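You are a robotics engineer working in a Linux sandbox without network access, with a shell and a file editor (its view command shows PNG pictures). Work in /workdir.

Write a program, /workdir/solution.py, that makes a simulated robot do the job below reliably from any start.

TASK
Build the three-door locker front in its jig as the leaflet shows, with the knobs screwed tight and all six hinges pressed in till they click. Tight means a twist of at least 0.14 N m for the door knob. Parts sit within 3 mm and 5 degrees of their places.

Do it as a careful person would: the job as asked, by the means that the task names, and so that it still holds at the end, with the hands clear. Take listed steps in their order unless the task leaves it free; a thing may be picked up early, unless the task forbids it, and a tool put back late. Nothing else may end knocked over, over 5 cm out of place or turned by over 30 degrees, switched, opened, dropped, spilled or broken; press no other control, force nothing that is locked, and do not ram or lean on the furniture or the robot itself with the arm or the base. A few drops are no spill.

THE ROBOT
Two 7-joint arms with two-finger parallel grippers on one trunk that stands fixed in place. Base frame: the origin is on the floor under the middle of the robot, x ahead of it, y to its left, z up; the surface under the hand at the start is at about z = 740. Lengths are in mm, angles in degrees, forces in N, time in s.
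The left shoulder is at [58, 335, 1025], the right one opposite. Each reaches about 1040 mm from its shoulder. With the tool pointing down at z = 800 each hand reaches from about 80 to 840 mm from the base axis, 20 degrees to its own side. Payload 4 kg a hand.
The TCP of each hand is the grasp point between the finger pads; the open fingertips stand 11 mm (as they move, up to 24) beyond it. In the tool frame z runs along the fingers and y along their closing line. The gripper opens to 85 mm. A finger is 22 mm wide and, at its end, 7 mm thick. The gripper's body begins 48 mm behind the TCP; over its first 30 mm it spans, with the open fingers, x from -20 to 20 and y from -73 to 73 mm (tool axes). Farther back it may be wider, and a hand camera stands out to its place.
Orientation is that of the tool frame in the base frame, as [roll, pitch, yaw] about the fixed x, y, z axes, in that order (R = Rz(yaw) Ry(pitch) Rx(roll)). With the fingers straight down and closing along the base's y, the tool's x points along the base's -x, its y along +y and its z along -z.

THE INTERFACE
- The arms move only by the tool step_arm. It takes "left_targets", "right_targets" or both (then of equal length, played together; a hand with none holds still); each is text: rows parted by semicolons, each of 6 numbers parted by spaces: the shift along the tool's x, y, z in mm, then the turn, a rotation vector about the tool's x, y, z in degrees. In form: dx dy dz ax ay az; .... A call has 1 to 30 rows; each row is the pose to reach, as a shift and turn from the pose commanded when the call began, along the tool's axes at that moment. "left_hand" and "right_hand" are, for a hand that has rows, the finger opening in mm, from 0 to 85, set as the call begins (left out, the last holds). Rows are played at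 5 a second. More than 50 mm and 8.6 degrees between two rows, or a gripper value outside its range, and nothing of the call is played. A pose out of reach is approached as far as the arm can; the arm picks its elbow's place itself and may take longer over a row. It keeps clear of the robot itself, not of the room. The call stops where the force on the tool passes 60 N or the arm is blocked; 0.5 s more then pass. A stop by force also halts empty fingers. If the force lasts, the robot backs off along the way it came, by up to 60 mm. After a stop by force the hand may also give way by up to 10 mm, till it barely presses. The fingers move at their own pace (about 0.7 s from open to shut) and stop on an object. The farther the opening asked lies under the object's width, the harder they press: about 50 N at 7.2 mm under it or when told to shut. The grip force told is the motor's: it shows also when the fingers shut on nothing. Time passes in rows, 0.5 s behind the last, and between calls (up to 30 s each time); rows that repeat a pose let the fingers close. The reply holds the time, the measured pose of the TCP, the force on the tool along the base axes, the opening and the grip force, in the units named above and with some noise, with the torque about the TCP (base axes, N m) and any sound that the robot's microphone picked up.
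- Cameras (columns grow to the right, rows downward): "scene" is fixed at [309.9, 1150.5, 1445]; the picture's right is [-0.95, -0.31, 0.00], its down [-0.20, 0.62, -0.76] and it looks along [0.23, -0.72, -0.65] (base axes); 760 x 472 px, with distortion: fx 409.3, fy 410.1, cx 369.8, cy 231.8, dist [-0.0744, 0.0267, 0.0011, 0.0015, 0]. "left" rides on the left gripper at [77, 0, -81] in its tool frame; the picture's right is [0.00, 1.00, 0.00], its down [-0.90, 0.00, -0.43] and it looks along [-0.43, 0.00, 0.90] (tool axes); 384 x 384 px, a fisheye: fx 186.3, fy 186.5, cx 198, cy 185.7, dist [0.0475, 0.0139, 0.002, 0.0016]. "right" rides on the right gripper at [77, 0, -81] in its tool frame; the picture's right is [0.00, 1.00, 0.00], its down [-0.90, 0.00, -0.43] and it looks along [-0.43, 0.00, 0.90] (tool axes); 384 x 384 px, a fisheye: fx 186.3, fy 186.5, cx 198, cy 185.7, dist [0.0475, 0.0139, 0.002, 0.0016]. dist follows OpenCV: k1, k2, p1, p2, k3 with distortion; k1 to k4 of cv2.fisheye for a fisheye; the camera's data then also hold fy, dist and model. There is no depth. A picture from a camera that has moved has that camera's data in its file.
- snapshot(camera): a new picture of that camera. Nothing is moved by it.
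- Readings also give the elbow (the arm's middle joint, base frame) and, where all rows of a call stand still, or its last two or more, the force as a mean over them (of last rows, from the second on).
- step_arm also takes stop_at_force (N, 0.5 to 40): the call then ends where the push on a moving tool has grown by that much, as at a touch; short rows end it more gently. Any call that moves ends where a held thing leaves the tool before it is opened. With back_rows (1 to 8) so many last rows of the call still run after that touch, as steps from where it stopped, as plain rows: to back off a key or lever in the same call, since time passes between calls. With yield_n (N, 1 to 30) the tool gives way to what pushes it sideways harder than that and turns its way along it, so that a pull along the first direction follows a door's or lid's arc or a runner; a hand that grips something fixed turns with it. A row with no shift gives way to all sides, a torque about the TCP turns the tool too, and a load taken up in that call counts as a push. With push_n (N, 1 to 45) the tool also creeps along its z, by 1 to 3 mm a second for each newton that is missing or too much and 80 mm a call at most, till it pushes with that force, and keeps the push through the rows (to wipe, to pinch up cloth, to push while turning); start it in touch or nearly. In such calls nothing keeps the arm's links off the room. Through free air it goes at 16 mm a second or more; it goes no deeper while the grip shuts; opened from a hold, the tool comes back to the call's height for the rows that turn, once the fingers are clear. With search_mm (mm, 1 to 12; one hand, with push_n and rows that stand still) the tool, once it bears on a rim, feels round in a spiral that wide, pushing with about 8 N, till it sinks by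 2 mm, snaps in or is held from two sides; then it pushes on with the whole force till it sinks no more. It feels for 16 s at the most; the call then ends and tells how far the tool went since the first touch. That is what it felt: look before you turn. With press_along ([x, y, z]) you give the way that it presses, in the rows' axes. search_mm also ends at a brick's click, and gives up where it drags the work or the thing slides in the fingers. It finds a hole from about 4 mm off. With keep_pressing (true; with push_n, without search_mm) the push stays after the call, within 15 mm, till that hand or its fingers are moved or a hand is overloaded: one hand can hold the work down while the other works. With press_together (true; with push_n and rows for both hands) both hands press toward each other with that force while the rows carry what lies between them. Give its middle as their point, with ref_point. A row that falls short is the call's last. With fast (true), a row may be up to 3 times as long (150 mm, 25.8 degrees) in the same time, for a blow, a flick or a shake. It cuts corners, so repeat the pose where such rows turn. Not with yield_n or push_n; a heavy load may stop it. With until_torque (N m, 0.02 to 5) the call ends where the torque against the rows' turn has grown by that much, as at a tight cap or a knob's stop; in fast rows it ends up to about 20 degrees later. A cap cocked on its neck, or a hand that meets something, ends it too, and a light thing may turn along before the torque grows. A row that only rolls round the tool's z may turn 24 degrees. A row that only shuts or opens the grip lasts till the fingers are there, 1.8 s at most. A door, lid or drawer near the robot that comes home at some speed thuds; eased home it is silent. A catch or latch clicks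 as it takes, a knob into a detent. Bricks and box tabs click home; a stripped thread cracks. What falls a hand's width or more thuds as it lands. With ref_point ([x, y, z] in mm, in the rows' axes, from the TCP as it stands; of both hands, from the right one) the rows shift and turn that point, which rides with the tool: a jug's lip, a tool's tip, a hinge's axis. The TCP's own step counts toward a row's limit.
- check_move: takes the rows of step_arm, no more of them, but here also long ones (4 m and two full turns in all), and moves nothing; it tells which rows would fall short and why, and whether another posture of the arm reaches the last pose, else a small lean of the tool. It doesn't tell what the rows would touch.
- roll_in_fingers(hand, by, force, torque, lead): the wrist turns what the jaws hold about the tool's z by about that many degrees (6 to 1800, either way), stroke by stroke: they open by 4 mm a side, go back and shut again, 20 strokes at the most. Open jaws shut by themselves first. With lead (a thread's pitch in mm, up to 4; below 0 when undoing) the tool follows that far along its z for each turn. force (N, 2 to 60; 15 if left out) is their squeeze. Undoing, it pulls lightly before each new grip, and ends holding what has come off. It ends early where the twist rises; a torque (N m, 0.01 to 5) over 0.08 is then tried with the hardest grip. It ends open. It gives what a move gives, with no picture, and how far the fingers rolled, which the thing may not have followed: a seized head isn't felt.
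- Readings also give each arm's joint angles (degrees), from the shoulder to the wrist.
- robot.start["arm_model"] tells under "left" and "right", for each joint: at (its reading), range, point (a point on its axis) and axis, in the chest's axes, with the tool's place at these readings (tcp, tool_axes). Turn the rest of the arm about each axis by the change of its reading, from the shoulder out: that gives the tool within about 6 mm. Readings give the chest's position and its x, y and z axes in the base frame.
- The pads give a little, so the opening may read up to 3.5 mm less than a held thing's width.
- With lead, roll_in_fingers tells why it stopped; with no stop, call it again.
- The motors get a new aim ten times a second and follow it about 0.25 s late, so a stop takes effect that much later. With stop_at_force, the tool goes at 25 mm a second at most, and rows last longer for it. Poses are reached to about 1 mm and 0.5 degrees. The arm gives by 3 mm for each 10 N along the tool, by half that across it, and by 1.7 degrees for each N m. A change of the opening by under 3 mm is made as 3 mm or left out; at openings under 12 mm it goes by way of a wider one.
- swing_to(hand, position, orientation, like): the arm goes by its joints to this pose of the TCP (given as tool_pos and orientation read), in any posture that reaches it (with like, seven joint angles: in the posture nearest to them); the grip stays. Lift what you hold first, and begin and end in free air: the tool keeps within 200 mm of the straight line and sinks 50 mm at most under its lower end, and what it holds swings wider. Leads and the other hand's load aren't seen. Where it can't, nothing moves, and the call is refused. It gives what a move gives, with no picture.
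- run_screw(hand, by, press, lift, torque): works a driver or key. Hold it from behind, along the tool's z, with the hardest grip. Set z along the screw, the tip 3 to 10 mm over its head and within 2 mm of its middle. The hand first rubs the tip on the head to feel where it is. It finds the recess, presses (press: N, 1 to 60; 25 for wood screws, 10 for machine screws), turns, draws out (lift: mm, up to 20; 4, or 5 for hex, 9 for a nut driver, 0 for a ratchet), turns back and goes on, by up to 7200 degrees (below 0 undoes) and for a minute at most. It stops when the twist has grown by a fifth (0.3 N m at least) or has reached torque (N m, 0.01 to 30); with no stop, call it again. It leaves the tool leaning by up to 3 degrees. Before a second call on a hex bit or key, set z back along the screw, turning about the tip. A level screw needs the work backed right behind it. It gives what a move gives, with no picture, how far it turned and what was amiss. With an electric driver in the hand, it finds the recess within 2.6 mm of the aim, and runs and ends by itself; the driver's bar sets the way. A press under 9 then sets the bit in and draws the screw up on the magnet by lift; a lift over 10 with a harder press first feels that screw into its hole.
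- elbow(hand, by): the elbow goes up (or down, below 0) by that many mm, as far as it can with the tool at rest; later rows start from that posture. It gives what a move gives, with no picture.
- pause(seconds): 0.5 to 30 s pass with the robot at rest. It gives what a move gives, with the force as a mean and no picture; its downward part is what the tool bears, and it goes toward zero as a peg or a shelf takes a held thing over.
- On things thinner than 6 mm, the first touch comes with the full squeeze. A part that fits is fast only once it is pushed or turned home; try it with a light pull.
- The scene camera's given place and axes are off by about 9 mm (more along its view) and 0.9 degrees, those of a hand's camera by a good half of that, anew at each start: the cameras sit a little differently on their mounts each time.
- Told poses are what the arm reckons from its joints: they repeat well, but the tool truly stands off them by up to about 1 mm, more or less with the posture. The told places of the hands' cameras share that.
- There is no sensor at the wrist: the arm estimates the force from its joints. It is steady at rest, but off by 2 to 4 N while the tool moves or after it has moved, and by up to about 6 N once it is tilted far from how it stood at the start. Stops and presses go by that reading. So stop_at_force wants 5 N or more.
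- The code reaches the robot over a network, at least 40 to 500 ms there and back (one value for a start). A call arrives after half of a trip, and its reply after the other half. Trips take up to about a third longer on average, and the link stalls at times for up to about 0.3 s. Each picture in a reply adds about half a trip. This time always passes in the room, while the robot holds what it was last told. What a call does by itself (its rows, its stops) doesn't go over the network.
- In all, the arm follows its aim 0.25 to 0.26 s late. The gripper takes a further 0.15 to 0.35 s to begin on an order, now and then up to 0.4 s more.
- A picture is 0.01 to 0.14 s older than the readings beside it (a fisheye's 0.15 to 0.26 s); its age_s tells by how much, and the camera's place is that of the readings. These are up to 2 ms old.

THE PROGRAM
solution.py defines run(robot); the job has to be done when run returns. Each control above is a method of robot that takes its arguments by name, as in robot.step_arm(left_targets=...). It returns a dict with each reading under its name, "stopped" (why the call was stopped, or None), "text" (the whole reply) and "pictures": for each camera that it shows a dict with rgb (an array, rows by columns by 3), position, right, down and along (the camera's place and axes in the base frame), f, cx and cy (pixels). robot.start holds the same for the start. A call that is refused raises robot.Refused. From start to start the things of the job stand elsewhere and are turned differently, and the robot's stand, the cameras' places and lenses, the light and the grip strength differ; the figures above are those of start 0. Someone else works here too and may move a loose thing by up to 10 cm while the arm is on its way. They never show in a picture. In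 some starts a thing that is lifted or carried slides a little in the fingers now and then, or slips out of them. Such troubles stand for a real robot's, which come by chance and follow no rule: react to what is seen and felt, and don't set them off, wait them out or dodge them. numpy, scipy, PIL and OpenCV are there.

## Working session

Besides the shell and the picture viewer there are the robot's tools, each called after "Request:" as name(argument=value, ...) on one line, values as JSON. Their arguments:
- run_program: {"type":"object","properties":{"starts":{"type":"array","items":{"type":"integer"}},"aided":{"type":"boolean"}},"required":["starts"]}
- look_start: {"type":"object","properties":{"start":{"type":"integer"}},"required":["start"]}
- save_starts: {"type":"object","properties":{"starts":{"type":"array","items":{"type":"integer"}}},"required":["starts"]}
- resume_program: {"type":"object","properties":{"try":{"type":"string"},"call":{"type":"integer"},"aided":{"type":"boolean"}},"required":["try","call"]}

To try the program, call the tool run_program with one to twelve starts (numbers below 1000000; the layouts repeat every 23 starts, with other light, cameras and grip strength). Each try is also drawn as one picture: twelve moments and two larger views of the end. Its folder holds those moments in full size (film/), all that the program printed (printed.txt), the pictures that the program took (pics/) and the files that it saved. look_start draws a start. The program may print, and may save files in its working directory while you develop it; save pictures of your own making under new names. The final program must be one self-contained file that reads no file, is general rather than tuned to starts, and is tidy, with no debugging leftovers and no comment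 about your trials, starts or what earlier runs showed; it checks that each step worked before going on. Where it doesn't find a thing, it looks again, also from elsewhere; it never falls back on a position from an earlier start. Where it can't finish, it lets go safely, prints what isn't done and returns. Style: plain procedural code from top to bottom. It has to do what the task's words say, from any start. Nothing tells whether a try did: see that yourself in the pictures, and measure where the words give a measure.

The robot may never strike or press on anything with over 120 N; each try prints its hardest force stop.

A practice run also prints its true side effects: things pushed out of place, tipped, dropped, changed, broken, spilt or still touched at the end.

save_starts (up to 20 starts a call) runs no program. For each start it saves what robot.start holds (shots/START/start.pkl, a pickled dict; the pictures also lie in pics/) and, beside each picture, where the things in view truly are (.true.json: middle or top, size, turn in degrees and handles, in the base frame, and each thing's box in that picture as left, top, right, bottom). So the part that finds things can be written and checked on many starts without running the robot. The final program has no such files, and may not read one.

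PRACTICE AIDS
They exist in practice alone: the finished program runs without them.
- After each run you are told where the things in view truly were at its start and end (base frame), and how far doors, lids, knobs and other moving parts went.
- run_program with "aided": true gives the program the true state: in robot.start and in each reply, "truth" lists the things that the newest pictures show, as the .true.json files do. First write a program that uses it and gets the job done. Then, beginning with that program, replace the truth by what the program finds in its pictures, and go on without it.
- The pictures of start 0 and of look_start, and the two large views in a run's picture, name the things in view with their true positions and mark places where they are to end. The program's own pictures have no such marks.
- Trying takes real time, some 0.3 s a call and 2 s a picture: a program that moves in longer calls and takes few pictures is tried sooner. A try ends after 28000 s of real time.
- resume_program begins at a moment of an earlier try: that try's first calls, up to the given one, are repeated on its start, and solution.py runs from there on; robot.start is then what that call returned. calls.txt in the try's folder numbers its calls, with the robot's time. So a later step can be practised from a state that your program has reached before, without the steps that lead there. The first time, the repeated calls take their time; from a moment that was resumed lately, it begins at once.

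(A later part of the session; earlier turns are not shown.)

```bash
cd /workdir; cat src/10_core.py src/50_plan.py
```

```text
"""Builds the three-door locker front: rails, stiles, doors, knobs, hinges.

Lengths are in mm and angles in degrees. A pose is a 4 x 4 matrix in the base frame. A part's
frame lies in the middle of its top face, with z up and y along its length.
"""
from itertools import islice, product

import cv2
import numpy as np
from scipy.ndimage import gaussian_filter1d, map_coordinates, spline_filter
from scipy.optimize import least_squares, linear_sum_assignment
from scipy.spatial.transform import Rotation

HANDS = ("left", "right")
SIDE = {"left": 1, "right": -1}
SHOULDER = {"left": np.array([58.0, 335, 1025]), "right": np.array([58.0, -335, 1025])}
UPPER_ARM, FOREARM, WRIST_TO_TCP = 421, 314, 310
REACH = (262, 729)                      # of the wrist from the shoulder
TABLE = 740.0
UP = np.array([0.0, 0, 1])

state = {}


class Trouble(Exception):
    """A step did not work out; the caller may try it again."""


# ------------------------------------------------------------------------------------ geometry

def turn(vector):
    return Rotation.from_rotvec(np.asarray(vector, float), degrees=True).as_matrix()


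def frame(position=(0, 0, 0), axes=None):
    pose = np.eye(4)
    pose[:3, 3] = position
    if axes is not None:
        pose[:3, :3] = axes
    return pose


def level(x, y, z, yaw=0.0):
    return frame((x, y, z), turn((0, 0, yaw)))


def inv(pose):
    return np.linalg.inv(pose)


def carried(pose, points):
    return np.asarray(points, float) @ pose[:3, :3].T + pose[:3, 3]


def shifted(pose, dx=0.0, dy=0.0, dz=0.0):
    return frame((dx, dy, dz)) @ pose


def nudged(pose, six):
    """The pose shifted and turned along its own axes."""
    return pose @ frame(six[:3], turn(six[3:6]))


def between(start, end):
    """The shift and turn that lead from one pose to another, along the first one's axes."""
    step = inv(start) @ end
    return np.r_[step[:3, 3], Rotation.from_matrix(step[:3, :3]).as_rotvec(degrees=True)]


def yaw_of(pose):
    return np.degrees(np.arctan2(pose[1, 0] - pose[0, 1], pose[0, 0] + pose[1, 1]))


def tilt_of(pose):
    return np.degrees(np.arccos(np.clip(pose[2, 2], -1, 1)))


def flattened(pose, z):
    return level(pose[0, 3], pose[1, 3], z, yaw_of(pose))


def gap(first, second):
    return float(np.hypot(*(first[:2, 3] - second[:2, 3])))


def heading(angle):
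    return np.array([np.cos(np.radians(angle)), np.sin(np.radians(angle))])


def best_of(results):
    """Of pairs of a pose and its score, the one with the highest score."""
    return max(results, key=lambda result: result[1])


def wrap(angle, period=360):
    return (angle + period / 2) % period - period / 2


# -------------------------------------------------------------------------------------- motion

FINGERS_DOWN = np.diag([-1.0, 1, -1])


def tool_pose(position, yaw, pitch=0.0, roll=0.0):
    """At yaw 0 the camera is on the robot's side; pitch points the fingers to the camera's side."""
    return frame(position, turn((0, 0, yaw)) @ turn((roll, pitch, 0)) @ FINGERS_DOWN)


def wrist_from_shoulder(hand, pose):
    return pose[:3, 3] - WRIST_TO_TCP * pose[:3, 2] - SHOULDER[hand]


def wrist_twist(hand, pose, near=180):
    """The wrist's twist, which runs from 0 to 360 between its stops, and the yaw that goes with it."""
    arm = wrist_from_shoulder(hand, pose)
    bearing = np.degrees(np.arctan2(arm[1], arm[0]))
    twist = near + wrap(SIDE[hand] * (yaw_of(pose[:3, :3] @ FINGERS_DOWN) - bearing) - near)
    return twist, bearing + SIDE[hand] * twist


def tool_angles(hand, pose, near=180):
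    yaw = wrist_twist(hand, pose, near)[1]
    roll, pitch, _ = Rotation.from_matrix(turn((0, 0, -yaw)) @ pose[:3, :3] @ FINGERS_DOWN).as_rotvec(degrees=True)
    return np.array([yaw, pitch, roll])


def wrist_bend(hand, pose):
    """How far the tool is bent down from the forearm's line, with the elbow up."""
    arm = wrist_from_shoulder(hand, pose)
    span, outward = np.linalg.norm(arm), arm[:2] / np.hypot(*arm[:2])
    at_wrist = np.arccos(np.clip((span ** 2 + FOREARM ** 2 - UPPER_ARM ** 2) / (2 * span * FOREARM), -1, 1))
    return np.degrees(np.arcsin(arm[2] / span) - at_wrist - np.arctan2(pose[2, 2], pose[:2, 2] @ outward))


def reaches(hand, pose, spare=0):
    arm = wrist_from_shoulder(hand, pose)
    return (REACH[0] + spare <= np.linalg.norm(arm) <= REACH[1] - spare and arm[0] > 60
            and 4 < wrist_bend(hand, pose) < 112 and abs(wrist_twist(hand, pose)[0] - 180) <= 155 - spare)


def within_reach(hand, pose):
    """The pose, shifted level toward or away from the shoulder as far as the reach demands.

    It also keeps the upper arm from standing upright, where the shoulder would flip over.
    """
    arm = wrist_from_shoulder(hand, pose)
    near, far = np.sqrt(np.maximum(np.square((REACH[0] + 1, REACH[1] - 1)) - arm[2] ** 2, 1))
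    near = max(near, np.sqrt(max(FOREARM ** 2 - (UPPER_ARM - arm[2]) ** 2, 0)) + 30)
    radius = np.hypot(*arm[:2])
    return shifted(pose, *(arm[:2] * (np.clip(radius, near, far) / radius - 1)))


def tip_length(opening):
    """How far the fingertips stand beyond the TCP."""
    return float(np.interp(opening, (0, 15, 30, 45, 60, 72, 85), (24.3, 24.3, 23.5, 21.9, 19, 15.7, 11)))


def order(control, **arguments):
    try:
        reply = getattr(state["robot"], control)(**arguments)
    except state["robot"].Refused as refusal:
        raise Trouble(f"{control} was refused: {refusal}")
    if "left_tool_pos" in reply:
        state["reading"] = reply
    state["heard"] += "".join(line for line in reply["text"].splitlines() if line.startswith("heard"))
    return reply


def read(hand, name):
    return np.array(state["reading"][f"{hand}_{name}"], float)


def tool(hand):
    axes = Rotation.from_euler("xyz", read(hand, "orientation"), degrees=True).as_matrix()
    return frame(read(hand, "tool_pos"), axes)


def play(hand, poses, opening=None, **options):
    """Runs through the poses, which count from where the tool is now. Returns the reply."""
    start = tool(hand)
    options[f"{hand}_targets"] = ";".join(" ".join(f"{v:.3f}" for v in between(start, p)) for p in poses)
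    if opening is not None:
        options[f"{hand}_hand"] = float(np.clip(opening, 0, 85))
    return order("step_arm", **options)


def path(hand, goals, pace):
    """Poses on straight ways from goal to goal that keep the wrist between its stops."""
    poses, start = [], tool(hand)
    angles = tool_angles(hand, start, 180 - read(hand, "joint angles")[6])
    for goal in goals:
        span, swing = goal[:3, 3] - start[:3, 3], tool_angles(hand, goal) - angles
        count = int(max(1, np.ceil(np.linalg.norm(span) / pace), np.ceil(np.linalg.norm(swing) / min(8, pace / 4))))
        poses += [within_reach(hand, tool_pose(start[:3, 3] + share * span, *(angles + share * swing)))
                  for share in np.arange(1, count) / count] + [goal]
        start, angles = goal, angles + swing
    return poses


def move(hand, *goals, opening=None, pace=40, hold=0, within=4.0):
    """Goes through free air by way of the goals; raises Trouble if the tool does not get there."""
    poses, corrections = path(hand, goals, pace) + [goals[-1]] * hold, 2
    while poses:
        count = len(poses) if len(poses) <= 30 else 24
        turned = [np.linalg.norm(between(tool(hand), p)[3:]) > 165 for p in poses[:count]]
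        count = turned.index(True) if any(turned) else count
        stopped = play(hand, poses[:count], opening)["stopped"]
        aim, poses, opening = poses[count - 1], poses[count:], None
        miss = between(tool(hand), aim)
        miss = max(np.linalg.norm(miss[:3]), 2.5 * np.linalg.norm(miss[3:]))
        if stopped or miss > (45 if corrections else 6):
            raise Trouble(f"the {hand} hand did not get where it was sent ({stopped or 'out of reach'})")
        if corrections and miss > (6 if poses else within):
            poses, corrections = path(hand, [aim], pace) + [aim] + poses, corrections - 1


def set_fingers(hand, opening):
    play(hand, [tool(hand)], opening)


def feel(hand, goal, force=7, pace=3.0):
    """Goes slowly straight to the goal. Returns whether a touch ended the move."""
    start = tool(hand)
    step = between(start, goal)
    count = int(np.clip(np.ceil(np.linalg.norm(step[:3]) / pace), 1, 30))
    rows = [nudged(start, step * k / count) for k in range(1, count + 1)]
    return bool(play(hand, rows, stop_at_force=force)["stopped"])


def push(hand, force, rows, **options):
    """Presses straight down while the tool runs through the rows."""
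    return play(hand, rows, push_n=force, press_along=[float(v) for v in -tool(hand)[2, :3]], **options)



# ------------------------------------------------------------------------------------ planning

BY_HEAD, BY_KNUCKLE, BY_LEAVES = (46, 30, 23), (46, 32, 24), (55, 42, 34)


def hand_points(opening):
    """Points on the wrist and along the edges of the gripper and its camera, in the tool frame."""
    found = [box_points((-52, 45), (-45, 45), (-300, -170), 49)]
    for box in gripper_boxes(opening) + [((38, 98), (-24, 24), (-125, -66)), ((-52, 38), (-42, 42), (-140, -78))]:
        points = box_points(*box, 12)
        found.append(points[np.isclose(points[..., None], box).sum((1, 2)) > 1])
    return np.vstack(found)


def part_points(kind, margin=0):
    """Points on the part's foot, in its own frame."""
    x, y = np.array(SHAPES[kind]["size"]) / 2 + margin
    return box_points((-x, x), (-y, y), [-SHAPES[kind]["depth"]] * 2, 20)


def grip_at(pose, fingers, cost, firm):
    """fingers holds the opening on the way in, the width that is held and the opening that squeezes.

    The pose is the tool's in the part's frame. Only a firm grip will do for fitting the part.
    """
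    return dict(zip(("opening", "width", "squeeze"), fingers), pose=pose, cost=cost, firm=firm, give=3,
                wrist=carried(pose, (0, 0, -WRIST_TO_TCP)))


def make_grip(at, depth, angles, fingers, cost, firm=True):
    """The fingertips straddle the place at and go down to the depth, both in the part's frame."""
    pose = tool_pose((0, 0, 0), *angles)
    tips = carried(pose, [(x, side * (fingers[0] / 2 + 7), tip_length(fingers[1])) for x in (-11, 11) for side in (-1, 1)])
    pose[:3, 3] = np.r_[at - tips[:, :2].mean(0), depth - tips[:, 2].min()]
    return grip_at(pose, fingers, cost, firm)


def grips_of(kind):
    if kind == "door":
        return [make_grip((STUD_X, 0), 1, (yaw, pitch), (24, 4.5, 0), abs(pitch))
                for yaw in (90, 270) for pitch in (0, 8, -8, 16, 24)]
    if kind == "hinge":
        return ([make_grip((0, 0), -0.7, (yaw, pitch), BY_KNUCKLE, abs(pitch), pitch < 20)
                 for yaw in (0, 180) for pitch in (0, 6, -8, 12, 18, 30)]
                + [make_grip((0, y), -3.5, (yaw, pitch), BY_LEAVES, 4 + abs(pitch))
                   for yaw in (90, 270) for y in (-3, 3) for pitch in (0, 8, -8, 15, -15)])
    if kind == "knob":
        return [make_grip((0, 0), -10.5 - pitch / 7, (yaw, pitch), BY_HEAD, pitch, pitch == 0)
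                for yaw in range(0, 360, 30) for pitch in (0, 15, 30, 42)]
    grips = []
    for yaw, pitch in product((90, 270), (0, 8, -10, 16, 24, 32, 40)):
        for y in (0, -30, 30, -60, 60) if kind == "stile" else (0, -25, 25):
            cost = abs(pitch) / 2 + abs(y) / 4
            grips.append(make_grip((0, y), -14, (yaw, pitch), (47, 36, 0), cost))
            grips.append(make_grip((0, y), -7.3, (yaw, pitch), (47, 36, 0), cost + 20, abs(pitch) < 12))
            for depth, roll in ((-16.5, 4), (-16.5, 8), (-7.5, 3), (-7.5, 6)) if kind == "stile" else ():
                grips += [make_grip((0, y), depth, (yaw, pitch, side * roll), (44, 36, 0), cost + 50 + 2 * depth + 5 * roll,
                                    False) for side in (-1, 1)]
    return grips


def presses_of(kind):
    """Ways to set the shut fingertips on top of a part."""
    return [make_grip((0, 0), SHAPES[kind]["rise"], (yaw, pitch), (0, 0, 0), pitch + abs(wrap(yaw, 180)) / 30)
            for yaw in range(0, 360, 30) for pitch in (0, 5, 10, 18, 26, 34, 42, 48)]


def turning_grips_of(kind):
    """Grips on a small part from all around, with its middle in the pads' ends or corners."""
    lines = [(yaw, BY_HEAD) for yaw in range(0, 360, 30)]
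    if kind == "hinge":
        lines = [(0, BY_KNUCKLE), (180, BY_KNUCKLE), (90, BY_LEAVES), (270, BY_LEAVES)]
    return [grip_at(tool_pose((0, 0, -1 if fingers == BY_LEAVES else 1.5), yaw, pitch)
                    @ level(aside, 0, deep - tip_length(fingers[1])), (fingers[1] + wider, *fingers[1:]),
                    60 + 2 * abs(aside) - 3 * deep - wider, False)
            for (yaw, fingers), pitch in product(lines, range(-180, 180, 10))
            for aside, deep, wider in ((0, 8, 14), (0, 3.5, 14), (0, 3.5, 7), (5, 5, 14), (-5, 5, 14), (8.5, 2.5, 14), (-8.5, 2.5, 14))]


def pinches_of(part):
    """Grips from straight above across a small part as it lies; it may shift as the fingers close."""
    pose, grips = part["pose"], []
    body = carried(pose, body_of(part["kind"]))
    for yaw, x, depth, wider in product(range(0, 360, 15), (0, -5, 5), (1.5, 4), (12, 6)):
        base = level(*pose[:2, 3], body[:, 2].min(), yaw)
        across = carried(inv(base), body)[:, 1]
        fingers = (int(np.ptp(across) + wider), np.ptp(across), 0)
        pinch = make_grip((x, across.min() + fingers[1] / 2), depth, (0,), fingers, 0)["pose"]
        grips.append(dict(grip_at(inv(pose) @ base @ pinch, fingers, fingers[1] + abs(x) + depth - wider, False), give=22))
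    return grips


def by_cost(grips):
    return [(hand, grip) for grip in sorted(grips, key=lambda grip: grip["cost"]) for hand in HANDS]


GRIPS = {kind: by_cost(grips_of(kind)) for kind in SHAPES}
PRESSES = {kind: by_cost(presses_of(kind)) for kind in SHAPES}
TURNING_GRIPS = {kind: by_cost(turning_grips_of(kind)) for kind in PIECES}
BODY = [hand_points(opening) for opening in range(86)]


def workable(part, pose, choices, spare=2):
    """Yields those choices of hand and grip that reach the part at this pose and have room there."""
    obstacles = solids(without=part)
    wrists = carried(pose, np.reshape([grip["wrist"] for _, grip in choices], (-1, 3)))
    for (hand, grip), wrist in zip(choices, wrists):
        if wrist[2] > TABLE + 150 and ((wrist - SHOULDER[hand]) ** 2).sum() < REACH[1] ** 2:
            at = pose @ grip["pose"]
            if (reaches(hand, at, spare) and reaches(hand, shifted(at, dz=25), spare)
                    and not any((abs(between(at, tried)) < (6, 6, 6, 15, 15, 15)).all() for tried in state["tried"])
                    and clearance(carried(at, BODY[grip["opening"]]), obstacles) > (0.6 if spare else -0.4)):
                yield hand, grip


def alike(kind, pose):
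    return [pose @ level(0, 0, 0, yaw) for yaw in SHAPES[kind]["turns"]]


def cheapest_move(how, part, choices, targets, spare=2):
    """Of choices that work where the part lies, the best for one of the targets; None if none works."""
    moves = []
    for target in targets:
        for hand, grip in islice(workable(part, target, choices, spare), 6):
            ends = [pose @ grip["pose"] for pose in (part["pose"], target)]
            twists, yaws = zip(*(wrist_twist(hand, end) for end in ends))
            stretch = max(np.linalg.norm(wrist_from_shoulder(hand, end)) for end in ends)
            cost = grip["cost"] + abs(yaws[1] - yaws[0]) / 25 + stretch / 100 + max(abs(t - 180) for t in twists) / 60
            moves.append(dict(how=how, part=part, hand=hand, grip=grip, target=target, cost=cost + gap(*ends) / 100))
    return min(moves, key=lambda found: found["cost"], default=None)


def lies_free(kind, pose, margin, obstacles):
    """Whether a part at this pose lies on the bench, or wholly on the board, with this margin around it."""
    x, y = (carried(pose, part_points(kind, margin) * (0.7 if kind in PIECES else 0.5)) - state["jig"][:3, 3]).T[:2]
    area = carried(pose, part_points(kind, margin) + 4 * UP)
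    return (BENCH[0] + 12 < x.min() and x.max() < BENCH[1] and BENCH[2] + 30 < y.min() and y.max() < BENCH[3] - 30
            and (area[0, 2] < BOARD or outside(area, state["jig"], JIG["size"]).max() < 0) and clearance(area, obstacles) > 0)


def free_spots(part, margin=28):
    """Yields poses in which the part would lie flat and free, the nearest first."""
    kind, obstacles = part["kind"], solids(without=part)
    places = bench_grid(TABLE)[::10, ::13].reshape(-1, 3)
    yaws = (0,) if kind == "knob" else range(0, 360, 30 if kind in ("stile", "hinge") else 90)
    for place in sorted(places, key=lambda place: np.linalg.norm(place - part["pose"][:3, 3])):
        floor = BOARD if outside(place, state["jig"], JIG["size"]) < 0 else TABLE
        for yaw in sorted(yaws, key=lambda yaw: abs(wrap(yaw - yaw_of(part["pose"])))):
            spot = level(*place[:2], floor + SHAPES[kind]["depth"], yaw)
            if lies_free(kind, spot, 12 if kind == "door" else margin, obstacles):
                yield spot


def landings(kind, spot):
    """The poses in which a part may come to rest when it is let go upright; a hinge tips off its pegs."""
    return [nudged(spot, (0, 0, 0, side * 33, 0, 0)) for side in (-1, 1)] if kind == "hinge" else [spot]


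def relay_move(part, home=None):
    """A move to a free spot from which a firm grip takes the part home, or else off the jig; None if there is none."""
    kind = part["kind"]
    choices = list(islice(workable(part, part["pose"], GRIPS[kind]), 30))
    if tumbled(part):
        steep = [(hand, grip) for hand, grip in TURNING_GRIPS[kind] if grip["pose"][2, 2] < -0.49]
        choices += workable(part, part["pose"], steep)
    firm = [(hand, grip) for hand, grip in GRIPS[kind] if grip["firm"] and grip["cost"] < 13]
    spots = free_spots(part)
    if home is None:
        spots = (spot for spot in spots if floor_under(spot, part) == TABLE)
    else:
        firm = [choice for pose in alike(kind, home) for choice in islice(workable(part, pose, firm), 24)]
    spots = (spot for spot in spots if all(any(workable(part, pose, firm, 20)) for pose in landings(kind, spot)))
    for spot in islice(spots, 300) if choices and firm else ():
        found = cheapest_move("relay", part, choices, alike(kind, spot) if kind == "knob" else [spot], 6)
        if found:
            return found
    return None


def turnings(part, pose, spare=2):
    """Ways to turn a tumbled part at this pose toward upright: hand, grip and its pose over the floor at the end."""
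    kind, ways, enough = part["kind"], [], 82 if tilt_of(pose) > 100 else 5
    for hand, grip in workable(part, pose, TURNING_GRIPS[kind], spare):
        slant = 180 - tilt_of(pose @ grip["pose"])
        for pitch in range(-40, 61, 10):
            held = tool_pose((0, 0, 0), 0, pitch) @ inv(grip["pose"])
            if tilt_of(held) < enough:
                held = set_on(kind, frame(axes=held[:3, :3]), 0)
                short = max(1 - carried(held @ grip["pose"], BODY[grip["opening"]])[:, 2].min(), 0)
                cost = max(tilt_of(held), 65) + 3 * short + (slant + abs(pitch) + grip["cost"]) / 4
                ways += [(cost, hand, grip, shifted(held, dz=short))] * bool(short < 4)
    return [way[1:] for way in sorted(ways, key=lambda way: way[0])]


def turn_move(part):
    """A move that turns a tumbled part, or brings it to where there is room for that; None if there is none."""
    if not tumbled(part):
        return None
    kind, pose = part["kind"], part["pose"]
    spots = (spot for spot in free_spots(part, 40) if yaw_of(spot) == 0 and any(workable(part, spot, GRIPS[kind][:12], 30)))
    floors = [shifted(spot, dz=-SHAPES[kind]["depth"]) for spot in islice(spots, 0, 75, 5)]
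    places = [[floor @ level(0, 0, 0, yaw) for yaw in range(0, 360, 30)] for floor in floors]
    for (hand, grip, held), turns in product(turnings(part, pose)[:30], places):
        found = cheapest_move("relay", part, [(hand, grip)], [place @ held for place in turns], 25)
        if found:
            return found
    choices = list(islice(workable(part, pose, by_cost(pinches_of(part))), 40))
    for place in sum(places, []) if choices else ():
        target = place @ set_on(kind, frame(axes=pose[:3, :3]), 0)
        found = gap(target, pose) > 25 and cheapest_move("relay", part, choices, [target], 10)
        if found and turnings(part, target, 25):
            return found
    return None


def drag_move(part):
    """A slide over the bench that brings a part within reach of a grip; None if there is none."""
    kind, obstacles, moves = part["kind"], solids(without=part), []
    presses = list(workable(part, part["pose"], PRESSES[kind]))
    for angle in range(90, 271, 15) if presses else ():
        for length in range(8, 200, 8):
            target = shifted(part["pose"], *heading(angle) * length)
            if not lies_free(kind, target, 4, obstacles):
                break
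            choice = next(workable(part, target, GRIPS[kind], 5), None)
            found = choice and cheapest_move("drag", part, presses, [target])
            if found:
                moves.append(dict(found, cost=choice[1]["cost"] + length / 4))
    return min(moves, key=lambda found: found["cost"], default=None)


def overlap(part, kind, pose):
    """Whether a part reaches over the place that a part of this kind has at this pose."""
    return outside(carried(pose, part_points(kind)), part["pose"], SHAPES[part["kind"]]["size"]).min() < 2


def lies_in(part, home):
    limits = (3, 3, 6 if part["kind"] == "knob" else 3.5 if part["kind"] == "hinge" else 2, 5, 5, 16)
    return any((abs(between(pose, part["pose"])) < limits).all() for pose in alike(part["kind"], home))


def in_the_way(part, home):
    """A loose part that lies over this one or over the home, or None. The part itself may hide its home."""
    kind = part["kind"]
    for other in state["parts"]:
        if other is part:
            foot = lowest(kind, part["pose"]) if kind in PIECES else part["pose"][2, 3] - 18
            hinders = foot > BOARD + 2 and overlap(part, kind, home) and not lies_in(part, home)
        else:
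            above = other["pose"][2, 3] > part["pose"][2, 3] + 5
            hinders = not other["placed"] and (above and overlap(other, kind, part["pose"]) or overlap(other, kind, home))
        if hinders:
            return other
    return None


def next_move(kind, homes):
    """The next move toward filling the homes with the loose parts of this kind."""
    firm = [(hand, grip) for hand, grip in GRIPS[kind] if grip["firm"]]
    plans, costs = [], []
    for part in loose(kind):
        choices = list(workable(part, part["pose"], firm))
        for home in homes:
            found, obstacle = cheapest_move("fit", part, choices, alike(kind, home)), in_the_way(part, home)
            plans.append((part, home, found, obstacle))
            costs.append((found["cost"] if found else 60 + gap(part["pose"], home) / 100)
                         + 100 * bool(obstacle) - 200 * lies_in(part, home))
    rows, columns = linear_sum_assignment(np.reshape(costs, (-1, len(homes))))
    for k in sorted(rows * len(homes) + columns, key=lambda k: costs[k]):
        part, home, found, obstacle = plans[k]
        if obstacle:
            found = relay_move(obstacle) or turn_move(obstacle) or obstacle is part and found
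        else:
            found = found or relay_move(part, home) or turn_move(part) or drag_move(part)
        if found:
            return found
    state["tried"] = []
    raise Trouble(f"no {kind} is within reach of a grip")


def raised(hand, pose, z):
    """The pose at this height, or as much lower as the wrist's bend demands."""
    higher = shifted(pose, dz=max(z - pose[2, 3], 0))
    return raised(hand, pose, z - 10) if z > pose[2, 3] and wrist_bend(hand, within_reach(hand, higher)) > 108 else higher


def route(hand, goal, points, obstacles):
    """Goals for a way to the goal that keeps the points, which ride on the tool, clear of things."""
    start = tool(hand)
    first, last = tool_angles(hand, start), tool_angles(hand, goal)
    hub = (490, np.clip((start[1, 3] + goal[1, 3]) / 2, *sorted(SIDE[hand] * np.array((-50, 600)))))
    detours = ([], [(start[:2, 3], first[:1]), (goal[:2, 3], last[:1])], [(hub, first), (hub, last)])
    best, best_room = None, -np.inf
    wanted = min(16, *(clearance(carried(end, points), obstacles) - 2 for end in (start, goal)))
    for rise, detour in sorted(product((0, 15, 30, 50, 80, 120, 170, 230), range(3)), key=lambda way: way[0] + 35 * way[1]):
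        z = max(start[2, 3], goal[2, 3]) + rise
        goals = [tool_pose((*place, z), *angles) for place, angles in detours[detour]]
        goals = [within_reach(hand, pose) for pose in (raised(hand, start, z), *goals, raised(hand, goal, z))] + [goal]
        goals = [pose for pose, before in zip(goals, [start] + goals) if abs(between(before, pose)).max() > 0.5] or [goal]
        poses = path(hand, goals, 25)
        room = min(clearance(carried(pose, points), obstacles) for pose in poses)
        bends = [wrist_bend(hand, pose) for pose in [start] + poses]
        if min(bends) < min(3, bends[0] - 1) or max(bends) > max(112, bends[0] + 1, bends[-1] + 1):
            room = min(room, wanted - 0.5, 3)
        if room > best_room:
            best, best_room = goals, room
        if room >= wanted:
            break
    if best_room < min(wanted, 3) - 3:
        raise Trouble(f"the {hand} hand has no clear way")
    return best
```

```bash
cd /workdir; cat src/60_handle.py src/70_survey.py
```

```text
# ------------------------------------------------------------------------------------ handling

PARKING = {"left": tool_pose((400, 730, 950), 180), "right": tool_pose((420, -580, 950), 180)}

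# How far a held part may be off along and about the tool's axes.
SLACK = {"door": (4, 0.5, 2, 3, 3, 6), "hinge": (4, 0.5, 1.5, 1, 6, 1)}
BAR_SLACK = (6, 0.5, 2, 1.5, 3, 0.5)


def travel(hand, goal, opening=None, hold=0):
    """Brings the hand and its load to the goal, after the other hand has made room."""
    other = HANDS[hand == "left"]
    if goal is not PARKING[hand] and gap(tool(other), PARKING[other]) > 10:
        travel(other, PARKING[other])
    load = state["load"] if state["load"] and state["load"]["hand"] == hand else None
    if not load:
        unwind(hand)
    points = BODY[int(np.clip(max(read(hand, "width"), opening or 0), 0, 85))]
    if load:
        kind = load["part"]["kind"]
        points = np.vstack([points, carried(load["in_hand"], body_of(kind) if kind in PIECES else part_points(kind))])
    goals = route(hand, within_reach(hand, goal), points, solids(without=load and load["part"]))
    move(hand, *goals, opening=opening, pace=25 if load else 40, hold=hold)


def rise(hand, by=35):
    move(hand, within_reach(hand, shifted(tool(hand), dz=by)), pace=15)


def step_back():
    """How much farther off to look from, so that a look after a setback is not the same again."""
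    return 20 * (state["setbacks"] % 3)


def look(hand, point, height, yaw):
    """A picture from this height over the point, or from as near to there as the hand gets."""
    poses, height = [], height + step_back()
    for pitch in (0, 8, -12, 16, 24, -24):
        pose = tool_pose((0, 0, 0), yaw, pitch)
        pose[:3, 3] = point + height * UP - carried(pose, CAMERA_MOUNT[:3, 3]) - np.r_[heading(yaw) * height / 8, 0]
        reached = within_reach(hand, pose)
        poses.append((reached, 1000 * reaches(hand, reached) - round(gap(pose, reached))))
    pose = best_of(poses)[0]
    while pose[2, 3] < 1060 and clearance(carried(pose, BODY[85]), solids()) < 8:
        pose = within_reach(hand, shifted(pose, dz=15))
    travel(hand, pose, 70, hold=2)
    return picture(hand)


def inspect(hand, part, grip):
    """Measures the part and its neighbours from above. Returns whether the grip still fits."""
    kind, before = part["kind"], part["pose"]
    travel(hand, nudged(before @ grip["pose"], (0, 0, -70 - step_back(), 0, 0, 0)), 60, hold=2)
    view = picture(hand)
    if tumbled(part):
        pose, share = match(without_small_parts([view], but=part), kind, before, (4, 2, 1), (0, 1))
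        pose, share = before, share * (gap(before, pose) < 8)
    else:
        pose, share = measure([view], kind, before, resting_heights(kind, before, part))
    note("inspect", kind, between(before, pose), share)
    view["dbg"] = (kind, pose)
    if share < 0.55:
        raise Trouble(f"a {kind} is not where it was")
    part["pose"] = pose
    for other in state["parts"]:
        beside = outside(pose[:3, 3], other["pose"], SHAPES[other["kind"]]["size"]) < 70
        if beside and other is not part and not other["placed"] and not tumbled(other):
            near, share = fit([view], SHAPES[other["kind"]], other["pose"], (3, 3, 0, 0, 0, 1))
            other["pose"] = near if share > 0.8 else other["pose"]
    return gap(before, pose) < 10 and any(workable(part, pose, [(hand, grip)], 0))


def squared(kind, in_hand, grip):
    """The part's pose in the tool frame once the pads have centred it and turned it square to them."""
    if kind not in ("door", "knob"):
        across = in_hand[:3, np.argmax(abs(in_hand[1, :2]))]
        square = Rotation.align_vectors([(0, np.sign(across[1]), 0)], [across])[0].as_matrix()
        pivot = frame((0, 0, tip_length(grip["width"]) - 6))
        in_hand = pivot @ frame(axes=square) @ inv(pivot) @ in_hand
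    return shifted(in_hand, dy=-carried(in_hand, (STUD_X * (kind == "door"), 0, 0 if kind in PIECES else -3))[1])


def grasp(hand, part, grip):
    """Closes the fingers on the part. A grip that fails stays noted, so that another is chosen next."""
    kind, at = part["kind"], part["pose"] @ grip["pose"]
    state["tried"].append(at)
    move(hand, within_reach(hand, at @ level(0, 0, -26)), opening=grip["opening"], pace=15, hold=1)
    if feel(hand, at) and np.linalg.norm(between(tool(hand), at)[:3]) > 2:
        raise Trouble(f"the fingers met something at a {kind}")
    set_fingers(hand, grip["squeeze"])
    note("take", kind, between(at, tool(hand)), read(hand, "width"))
    state["load"] = dict(hand=hand, part=part, grip=grip, in_hand=squared(kind, inv(tool(hand)) @ part["pose"], grip))
    if not still_held():
        raise Trouble(f"the fingers missed a {kind}")
    state["tried"].pop()


def lift():
    """Lifts the load a little and sees how a large one sits in the fingers."""
    hand, part = state["load"]["hand"], state["load"]["part"]
    kind = part["kind"]
    if feel(hand, within_reach(hand, shifted(tool(hand), dz=30)), 14, 6) or not still_held():
        raise Trouble(f"a {kind} did not come up with the fingers")
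    if kind == "door" and part["pose"][2, 3] > BLOCK_TOP + 14 and outside(part["pose"][:3, 3], state["jig"], JIG["size"]) > 0:
        state["fixtures"].append((part["pose"] @ level(0, 0, -18), (100, 100)))
    if kind not in PIECES:
        check_load()


def held_pose():
    return tool(state["load"]["hand"]) @ state["load"]["in_hand"]


def tool_for(pose, above=0.0):
    """Where the tool must be for its load to be this far above the pose."""
    return shifted(pose, dz=above) @ inv(state["load"]["in_hand"])


def still_held():
    load = state["load"]
    return load and -load["grip"]["give"] < read(load["hand"], "width") - load["grip"]["width"] < 3


def check_load():
    """Measures anew how the load sits in the fingers, which hide a knob too much for that."""
    load = state["load"]
    hand, kind = load["hand"], load["part"]["kind"]
    play(hand, [tool(hand)] * 2)
    if not still_held():
        raise Trouble(f"a {kind} slipped out of the fingers")
    if kind != "knob":
        views, pivot = [picture(hand)], inv(load["in_hand"]) @ level(0, 0, 18)
        shape, slack = aloft(SHAPES[kind]), np.array(SLACK.get(kind, BAR_SLACK))
        fits = [fit(views, shape, held_pose(), slack, (4, 2, 1.5), pivot)]
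        if fits[0][1] < 0.82:
            fits += [fit(views, shape, held_pose(), 2 * slack, (span, 6, 4, 2, 1.5), pivot) for span in (8, 16)]
        pose, share = best_of(fits)
        note("load", kind, between(held_pose(), pose), share)
        views[0]["dbg"] = (kind, pose)
        if share < 0.55:
            raise Trouble(f"a {kind} does not sit in the fingers as it should")
        load["in_hand"] = inv(tool(hand)) @ pose


def release():
    """Opens the fingers and draws the hand back."""
    load = state["load"]
    load["part"]["pose"] = held_pose()
    set_fingers(load["hand"], load["grip"]["opening"])
    state["load"] = None
    rise(load["hand"])


def lay_down(target):
    """Sets the load down where it can lie free."""
    hand, part = state["load"]["hand"], state["load"]["part"]
    unsteady = part["kind"] == "hinge" or tumbled(part)
    travel(hand, tool_for(target, 25))
    feel(hand, tool_for(target, -6), 5, 2)
    note("laid", between(target, held_pose()))
    release()
    part.update(pose=flattened(part["pose"], target[2, 3]), lost=unsteady)


def touch_top(hand, part, press):
    """Sets the shut fingertips on top of the part."""
    at = part["pose"] @ press["pose"]
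    travel(hand, shifted(at, dz=15), 0, hold=3)
    feel(hand, shifted(at, dz=-8), 6, 2)
    return tool(hand)[2, 3] - at[2, 3]


def drag(hand, part, press, target):
    """Slides a part that lies too far off for a grip nearer, under the fingertips."""
    if abs(touch_top(hand, part, press)) > 5:
        raise Trouble(f"the fingertips missed a {part['kind']}")
    way = target[:2, 3] - part["pose"][:2, 3]
    count = int(min(np.linalg.norm(way) / 5 + 1, 26))
    start = tool(hand)
    push(hand, 8, [start] * 3 + [shifted(start, *way * k / count) for k in range(1, count + 1)])
    note("dragged", way, tool(hand)[:3, 3] - start[:3, 3], read(hand, "wrist_force"))
    part.update(pose=shifted(part["pose"], *(tool(hand) - start)[:2, 3]), lost=True)
    rise(hand)


def let_go():
    """After a setback: sets a load down safely, and gets the hands off whatever they touch."""
    load = state["load"]
    if still_held() and gap(held_pose(), load["part"]["pose"]) + abs(held_pose() - load["part"]["pose"])[2, 3] > 6:
        part, choice = load["part"], [(load["hand"], load["grip"])]
        spots = (spot for spot in free_spots(part) if any(workable(part, spot, choice)))
        try:
            lay_down(part["pose"] if gap(held_pose(), part["pose"]) < 25 else next(spots, part["pose"]))
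        except Trouble:
            if still_held():
                feel(load["hand"], shifted(tool(load["hand"]), dz=TABLE - held_pose()[2, 3]), 6, 4)
    if state["load"]:
        load["part"]["pose"], state["load"] = held_pose(), None
    for hand in HANDS:
        if tool(hand)[2, 3] < 850:
            set_fingers(hand, max(read(hand, "width") + 10, 24))
            play(hand, [shifted(tool(hand), dz=10 * k) for k in range(1, 6)])
    state["upset"] = False


def unwind(hand):
    """Brings an arm whose shoulder, elbow or wrist has flipped over back into its usual posture."""
    joints = read(hand, "joint angles")
    if min(joints[[1, 5]]) < -2 or abs(joints[0]) > 125 or max(abs(joints[[2, 4]])) > 95:
        note("UNWIND", hand, joints)
        play(hand, [shifted(tool(hand), dz=max(1030 - tool(hand)[2, 3], 0) * k / 8) for k in range(1, 9)])
        order("swing_to", hand=hand, position=[450, SIDE[hand] * 335, 1080], orientation=[180, 0, 0], like=[0, 20, 0, 85, 0, 75, 0])


# ------------------------------------------------------------------------------ looking around

SURVEY = {"right": ((445, -230, 0), (700, -200, 15)),
          "left": ((445, 230, 0), (700, 250, 15), (640, 640, 15), (445, 680, 0))}

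# The camera's place over a door, and the tool's yaw, pitch and roll.
CALIBRATION = (((-35, 35, 125), (90, 0, 0)), ((35, -35, 200), (90, 12, 0)), ((0, 0, 110), (135, -22, 0)),
               ((30, -40, 115), (180, 0, 0)), ((-30, 0, 150), (180, -12, 20)), ((-35, -30, 120), (270, 0, 0)),
               ((20, 35, 170), (270, -15, -12)))


def survey(hand):
    views = []
    for x, y, pitch in SURVEY[hand]:
        travel(hand, tool_pose((x, y, 1040 + step_back()), 180, pitch), 85, hold=2)
        views.append(picture(hand))
    return views


def calibrate(hand, overview):
    """Finds how the camera sits on the hand, from pictures of a door. Returns those pictures."""
    points = grid_points((200, 900, -600, 1000), BLOCK_TOP + 18, 3)
    doors = find_rectangles(top_view(overview, ["orange"], points), points, (147, 157), range(-45, 45, 3), 3, 0.6)
    if not doors:
        raise Trouble("no door is to be seen")
    door = min((pose for pose, _ in doors), key=lambda pose: np.linalg.norm(pose[:3, 3] - SHOULDER[hand]))
    views = []
    for (x, y, z), (yaw, pitch, roll) in CALIBRATION:
        pose = tool_pose((0, 0, 0), SIDE[hand] * yaw, pitch, roll)
        pose[:3, 3] = door[:3, 3] + (x, SIDE[hand] * y, z) - carried(pose, CAMERA_MOUNT[:3, 3])
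        if reaches(hand, pose):
            move(hand, pose, hold=2)
            views.append(picture(hand))
    rise(hand, 100)
    for yaw in (0, 90) if len(views) > 3 else ():
        share = fit(views, BARE_DOOR, door @ level(0, 0, 0, yaw), (20, 20, 6, 3, 3, 5), (16, 8, 3, 1.5), mount=True)[1]
        note("calibrate", hand, share, state["mount"][hand])
        if share > 0.85:
            return views
        state["mount"][hand] = np.zeros(6)
    raise Trouble(f"the {hand} camera could not be calibrated")


def find_jig(views):
    points = grid_points((250, 950, -350, 870), BOARD, 3)
    found = find_rectangles(top_view(views, ["brown"], points), points, JIG["size"], np.arange(-6, 6.1, 0.5), 1, 0.3)
    if not found:
        raise Trouble("the jig is not to be seen")
    state["jig"] = found[0][0]


def look_around():
    state.update(parts=[], fixtures=[], mount={hand: np.zeros(6) for hand in HANDS},
                 cast={hand: np.zeros(2) for hand in HANDS})
    views = []
    for hand in ("right", "left"):
        overview = survey(hand)
        balance_white(overview[:2])
        views += overview + calibrate(hand, overview)
    find_jig(views)
    take_stock(views)
    for kind in SHAPES:
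        while missing(kind) and find_among(views, kind, state["jig"]):
            pass


def get_to_know_the_bench():
    for last_chance in (False, False, True):
        try:
            return look_around()
        except Trouble as trouble:
            if last_chance:
                raise
            print(f"Setback: {trouble}.")
            state["setbacks"] += 1


def look_down_on(point, height, asides=((0, 0),)):
    """Pictures of this place by the hand that is nearer to it, from over it or from aside."""
    hand = min(HANDS, key=lambda name: np.linalg.norm(point - SHOULDER[name]))
    x, y, _ = point - SHOULDER[hand]
    yaw = 180 + np.degrees(np.arctan2(y, x))
    return [look(hand, point + turn((0, 0, yaw)) @ (*aside, 0) * height, height, yaw) for aside in asides]


def examine(kind, rough):
    """The pose of a part and how well it fits, from close pictures of three sides."""
    views = look_down_on(rough[:3, 3], 135 if kind in PIECES else 200, ((-0.25, 0.7), (0.15, 0), (-0.25, -0.7)))
    if kind in PIECES:
        pose, share = match_any_rest(without_small_parts(views), kind, rough)
        if kind == "hinge" and share > 0.7 and 8 < tilt_of(pose) < 50:
            edged, agreement = fit(views, SHAPES[kind], pose, (2, 2, 2, 4, 4, 4), (3, 2, 1.5))
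            note("edged", between(pose, edged), agreement)
            pose = edged if agreement > 0.8 else pose
    else:
        near = [pose for pose, _ in candidates(views, kind) if gap(pose, rough) < 60]
        pose, share = best_of(recognise(views, kind, guess) for guess in near[:1] + [rough])
    views[1]["dbg"] = (kind, pose)
    note("examined", kind, rough[:2, 3], pose[:3, 3], tilt_of(pose), share)
    return pose, share


def find_among(views, kind, near):
    """Examines what may be a missing part in the views, the nearest first. Returns whether one was found."""
    before = missing(kind)
    for rough, _ in sorted(candidates(views, kind), key=lambda found: gap(found[0], near) - 500 * found[1]):
        if missing(kind) == before:
            pose, share = examine(kind, rough)
            if share > (0.64 if kind in PIECES else 0.7):
                add_part(kind, pose)
    return missing(kind) < before


def search_for(kind, near):
    """Looks for a missing part: near a given place, from high up, and then closely all over the bench."""
    if find_among(look_down_on(np.r_[near[:2, 3], TABLE], 270), kind, near):
        return
    if not find_among(survey("right") + survey("left"), kind, near):
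        places = [(x, y * np.sign(x), 0) for x in (-170, 20, 200) for y in (-520, -260, 0, 260, 520)]
        find_among([view for place in carried(state["jig"], places) for view in look_down_on(place, 250)], kind, near)


def find_lost_parts():
    for lost in [part for part in state["parts"] if part["lost"]]:
        state["parts"] = [part for part in state["parts"] if part is not lost]
        search_for(lost["kind"], lost["pose"])
```

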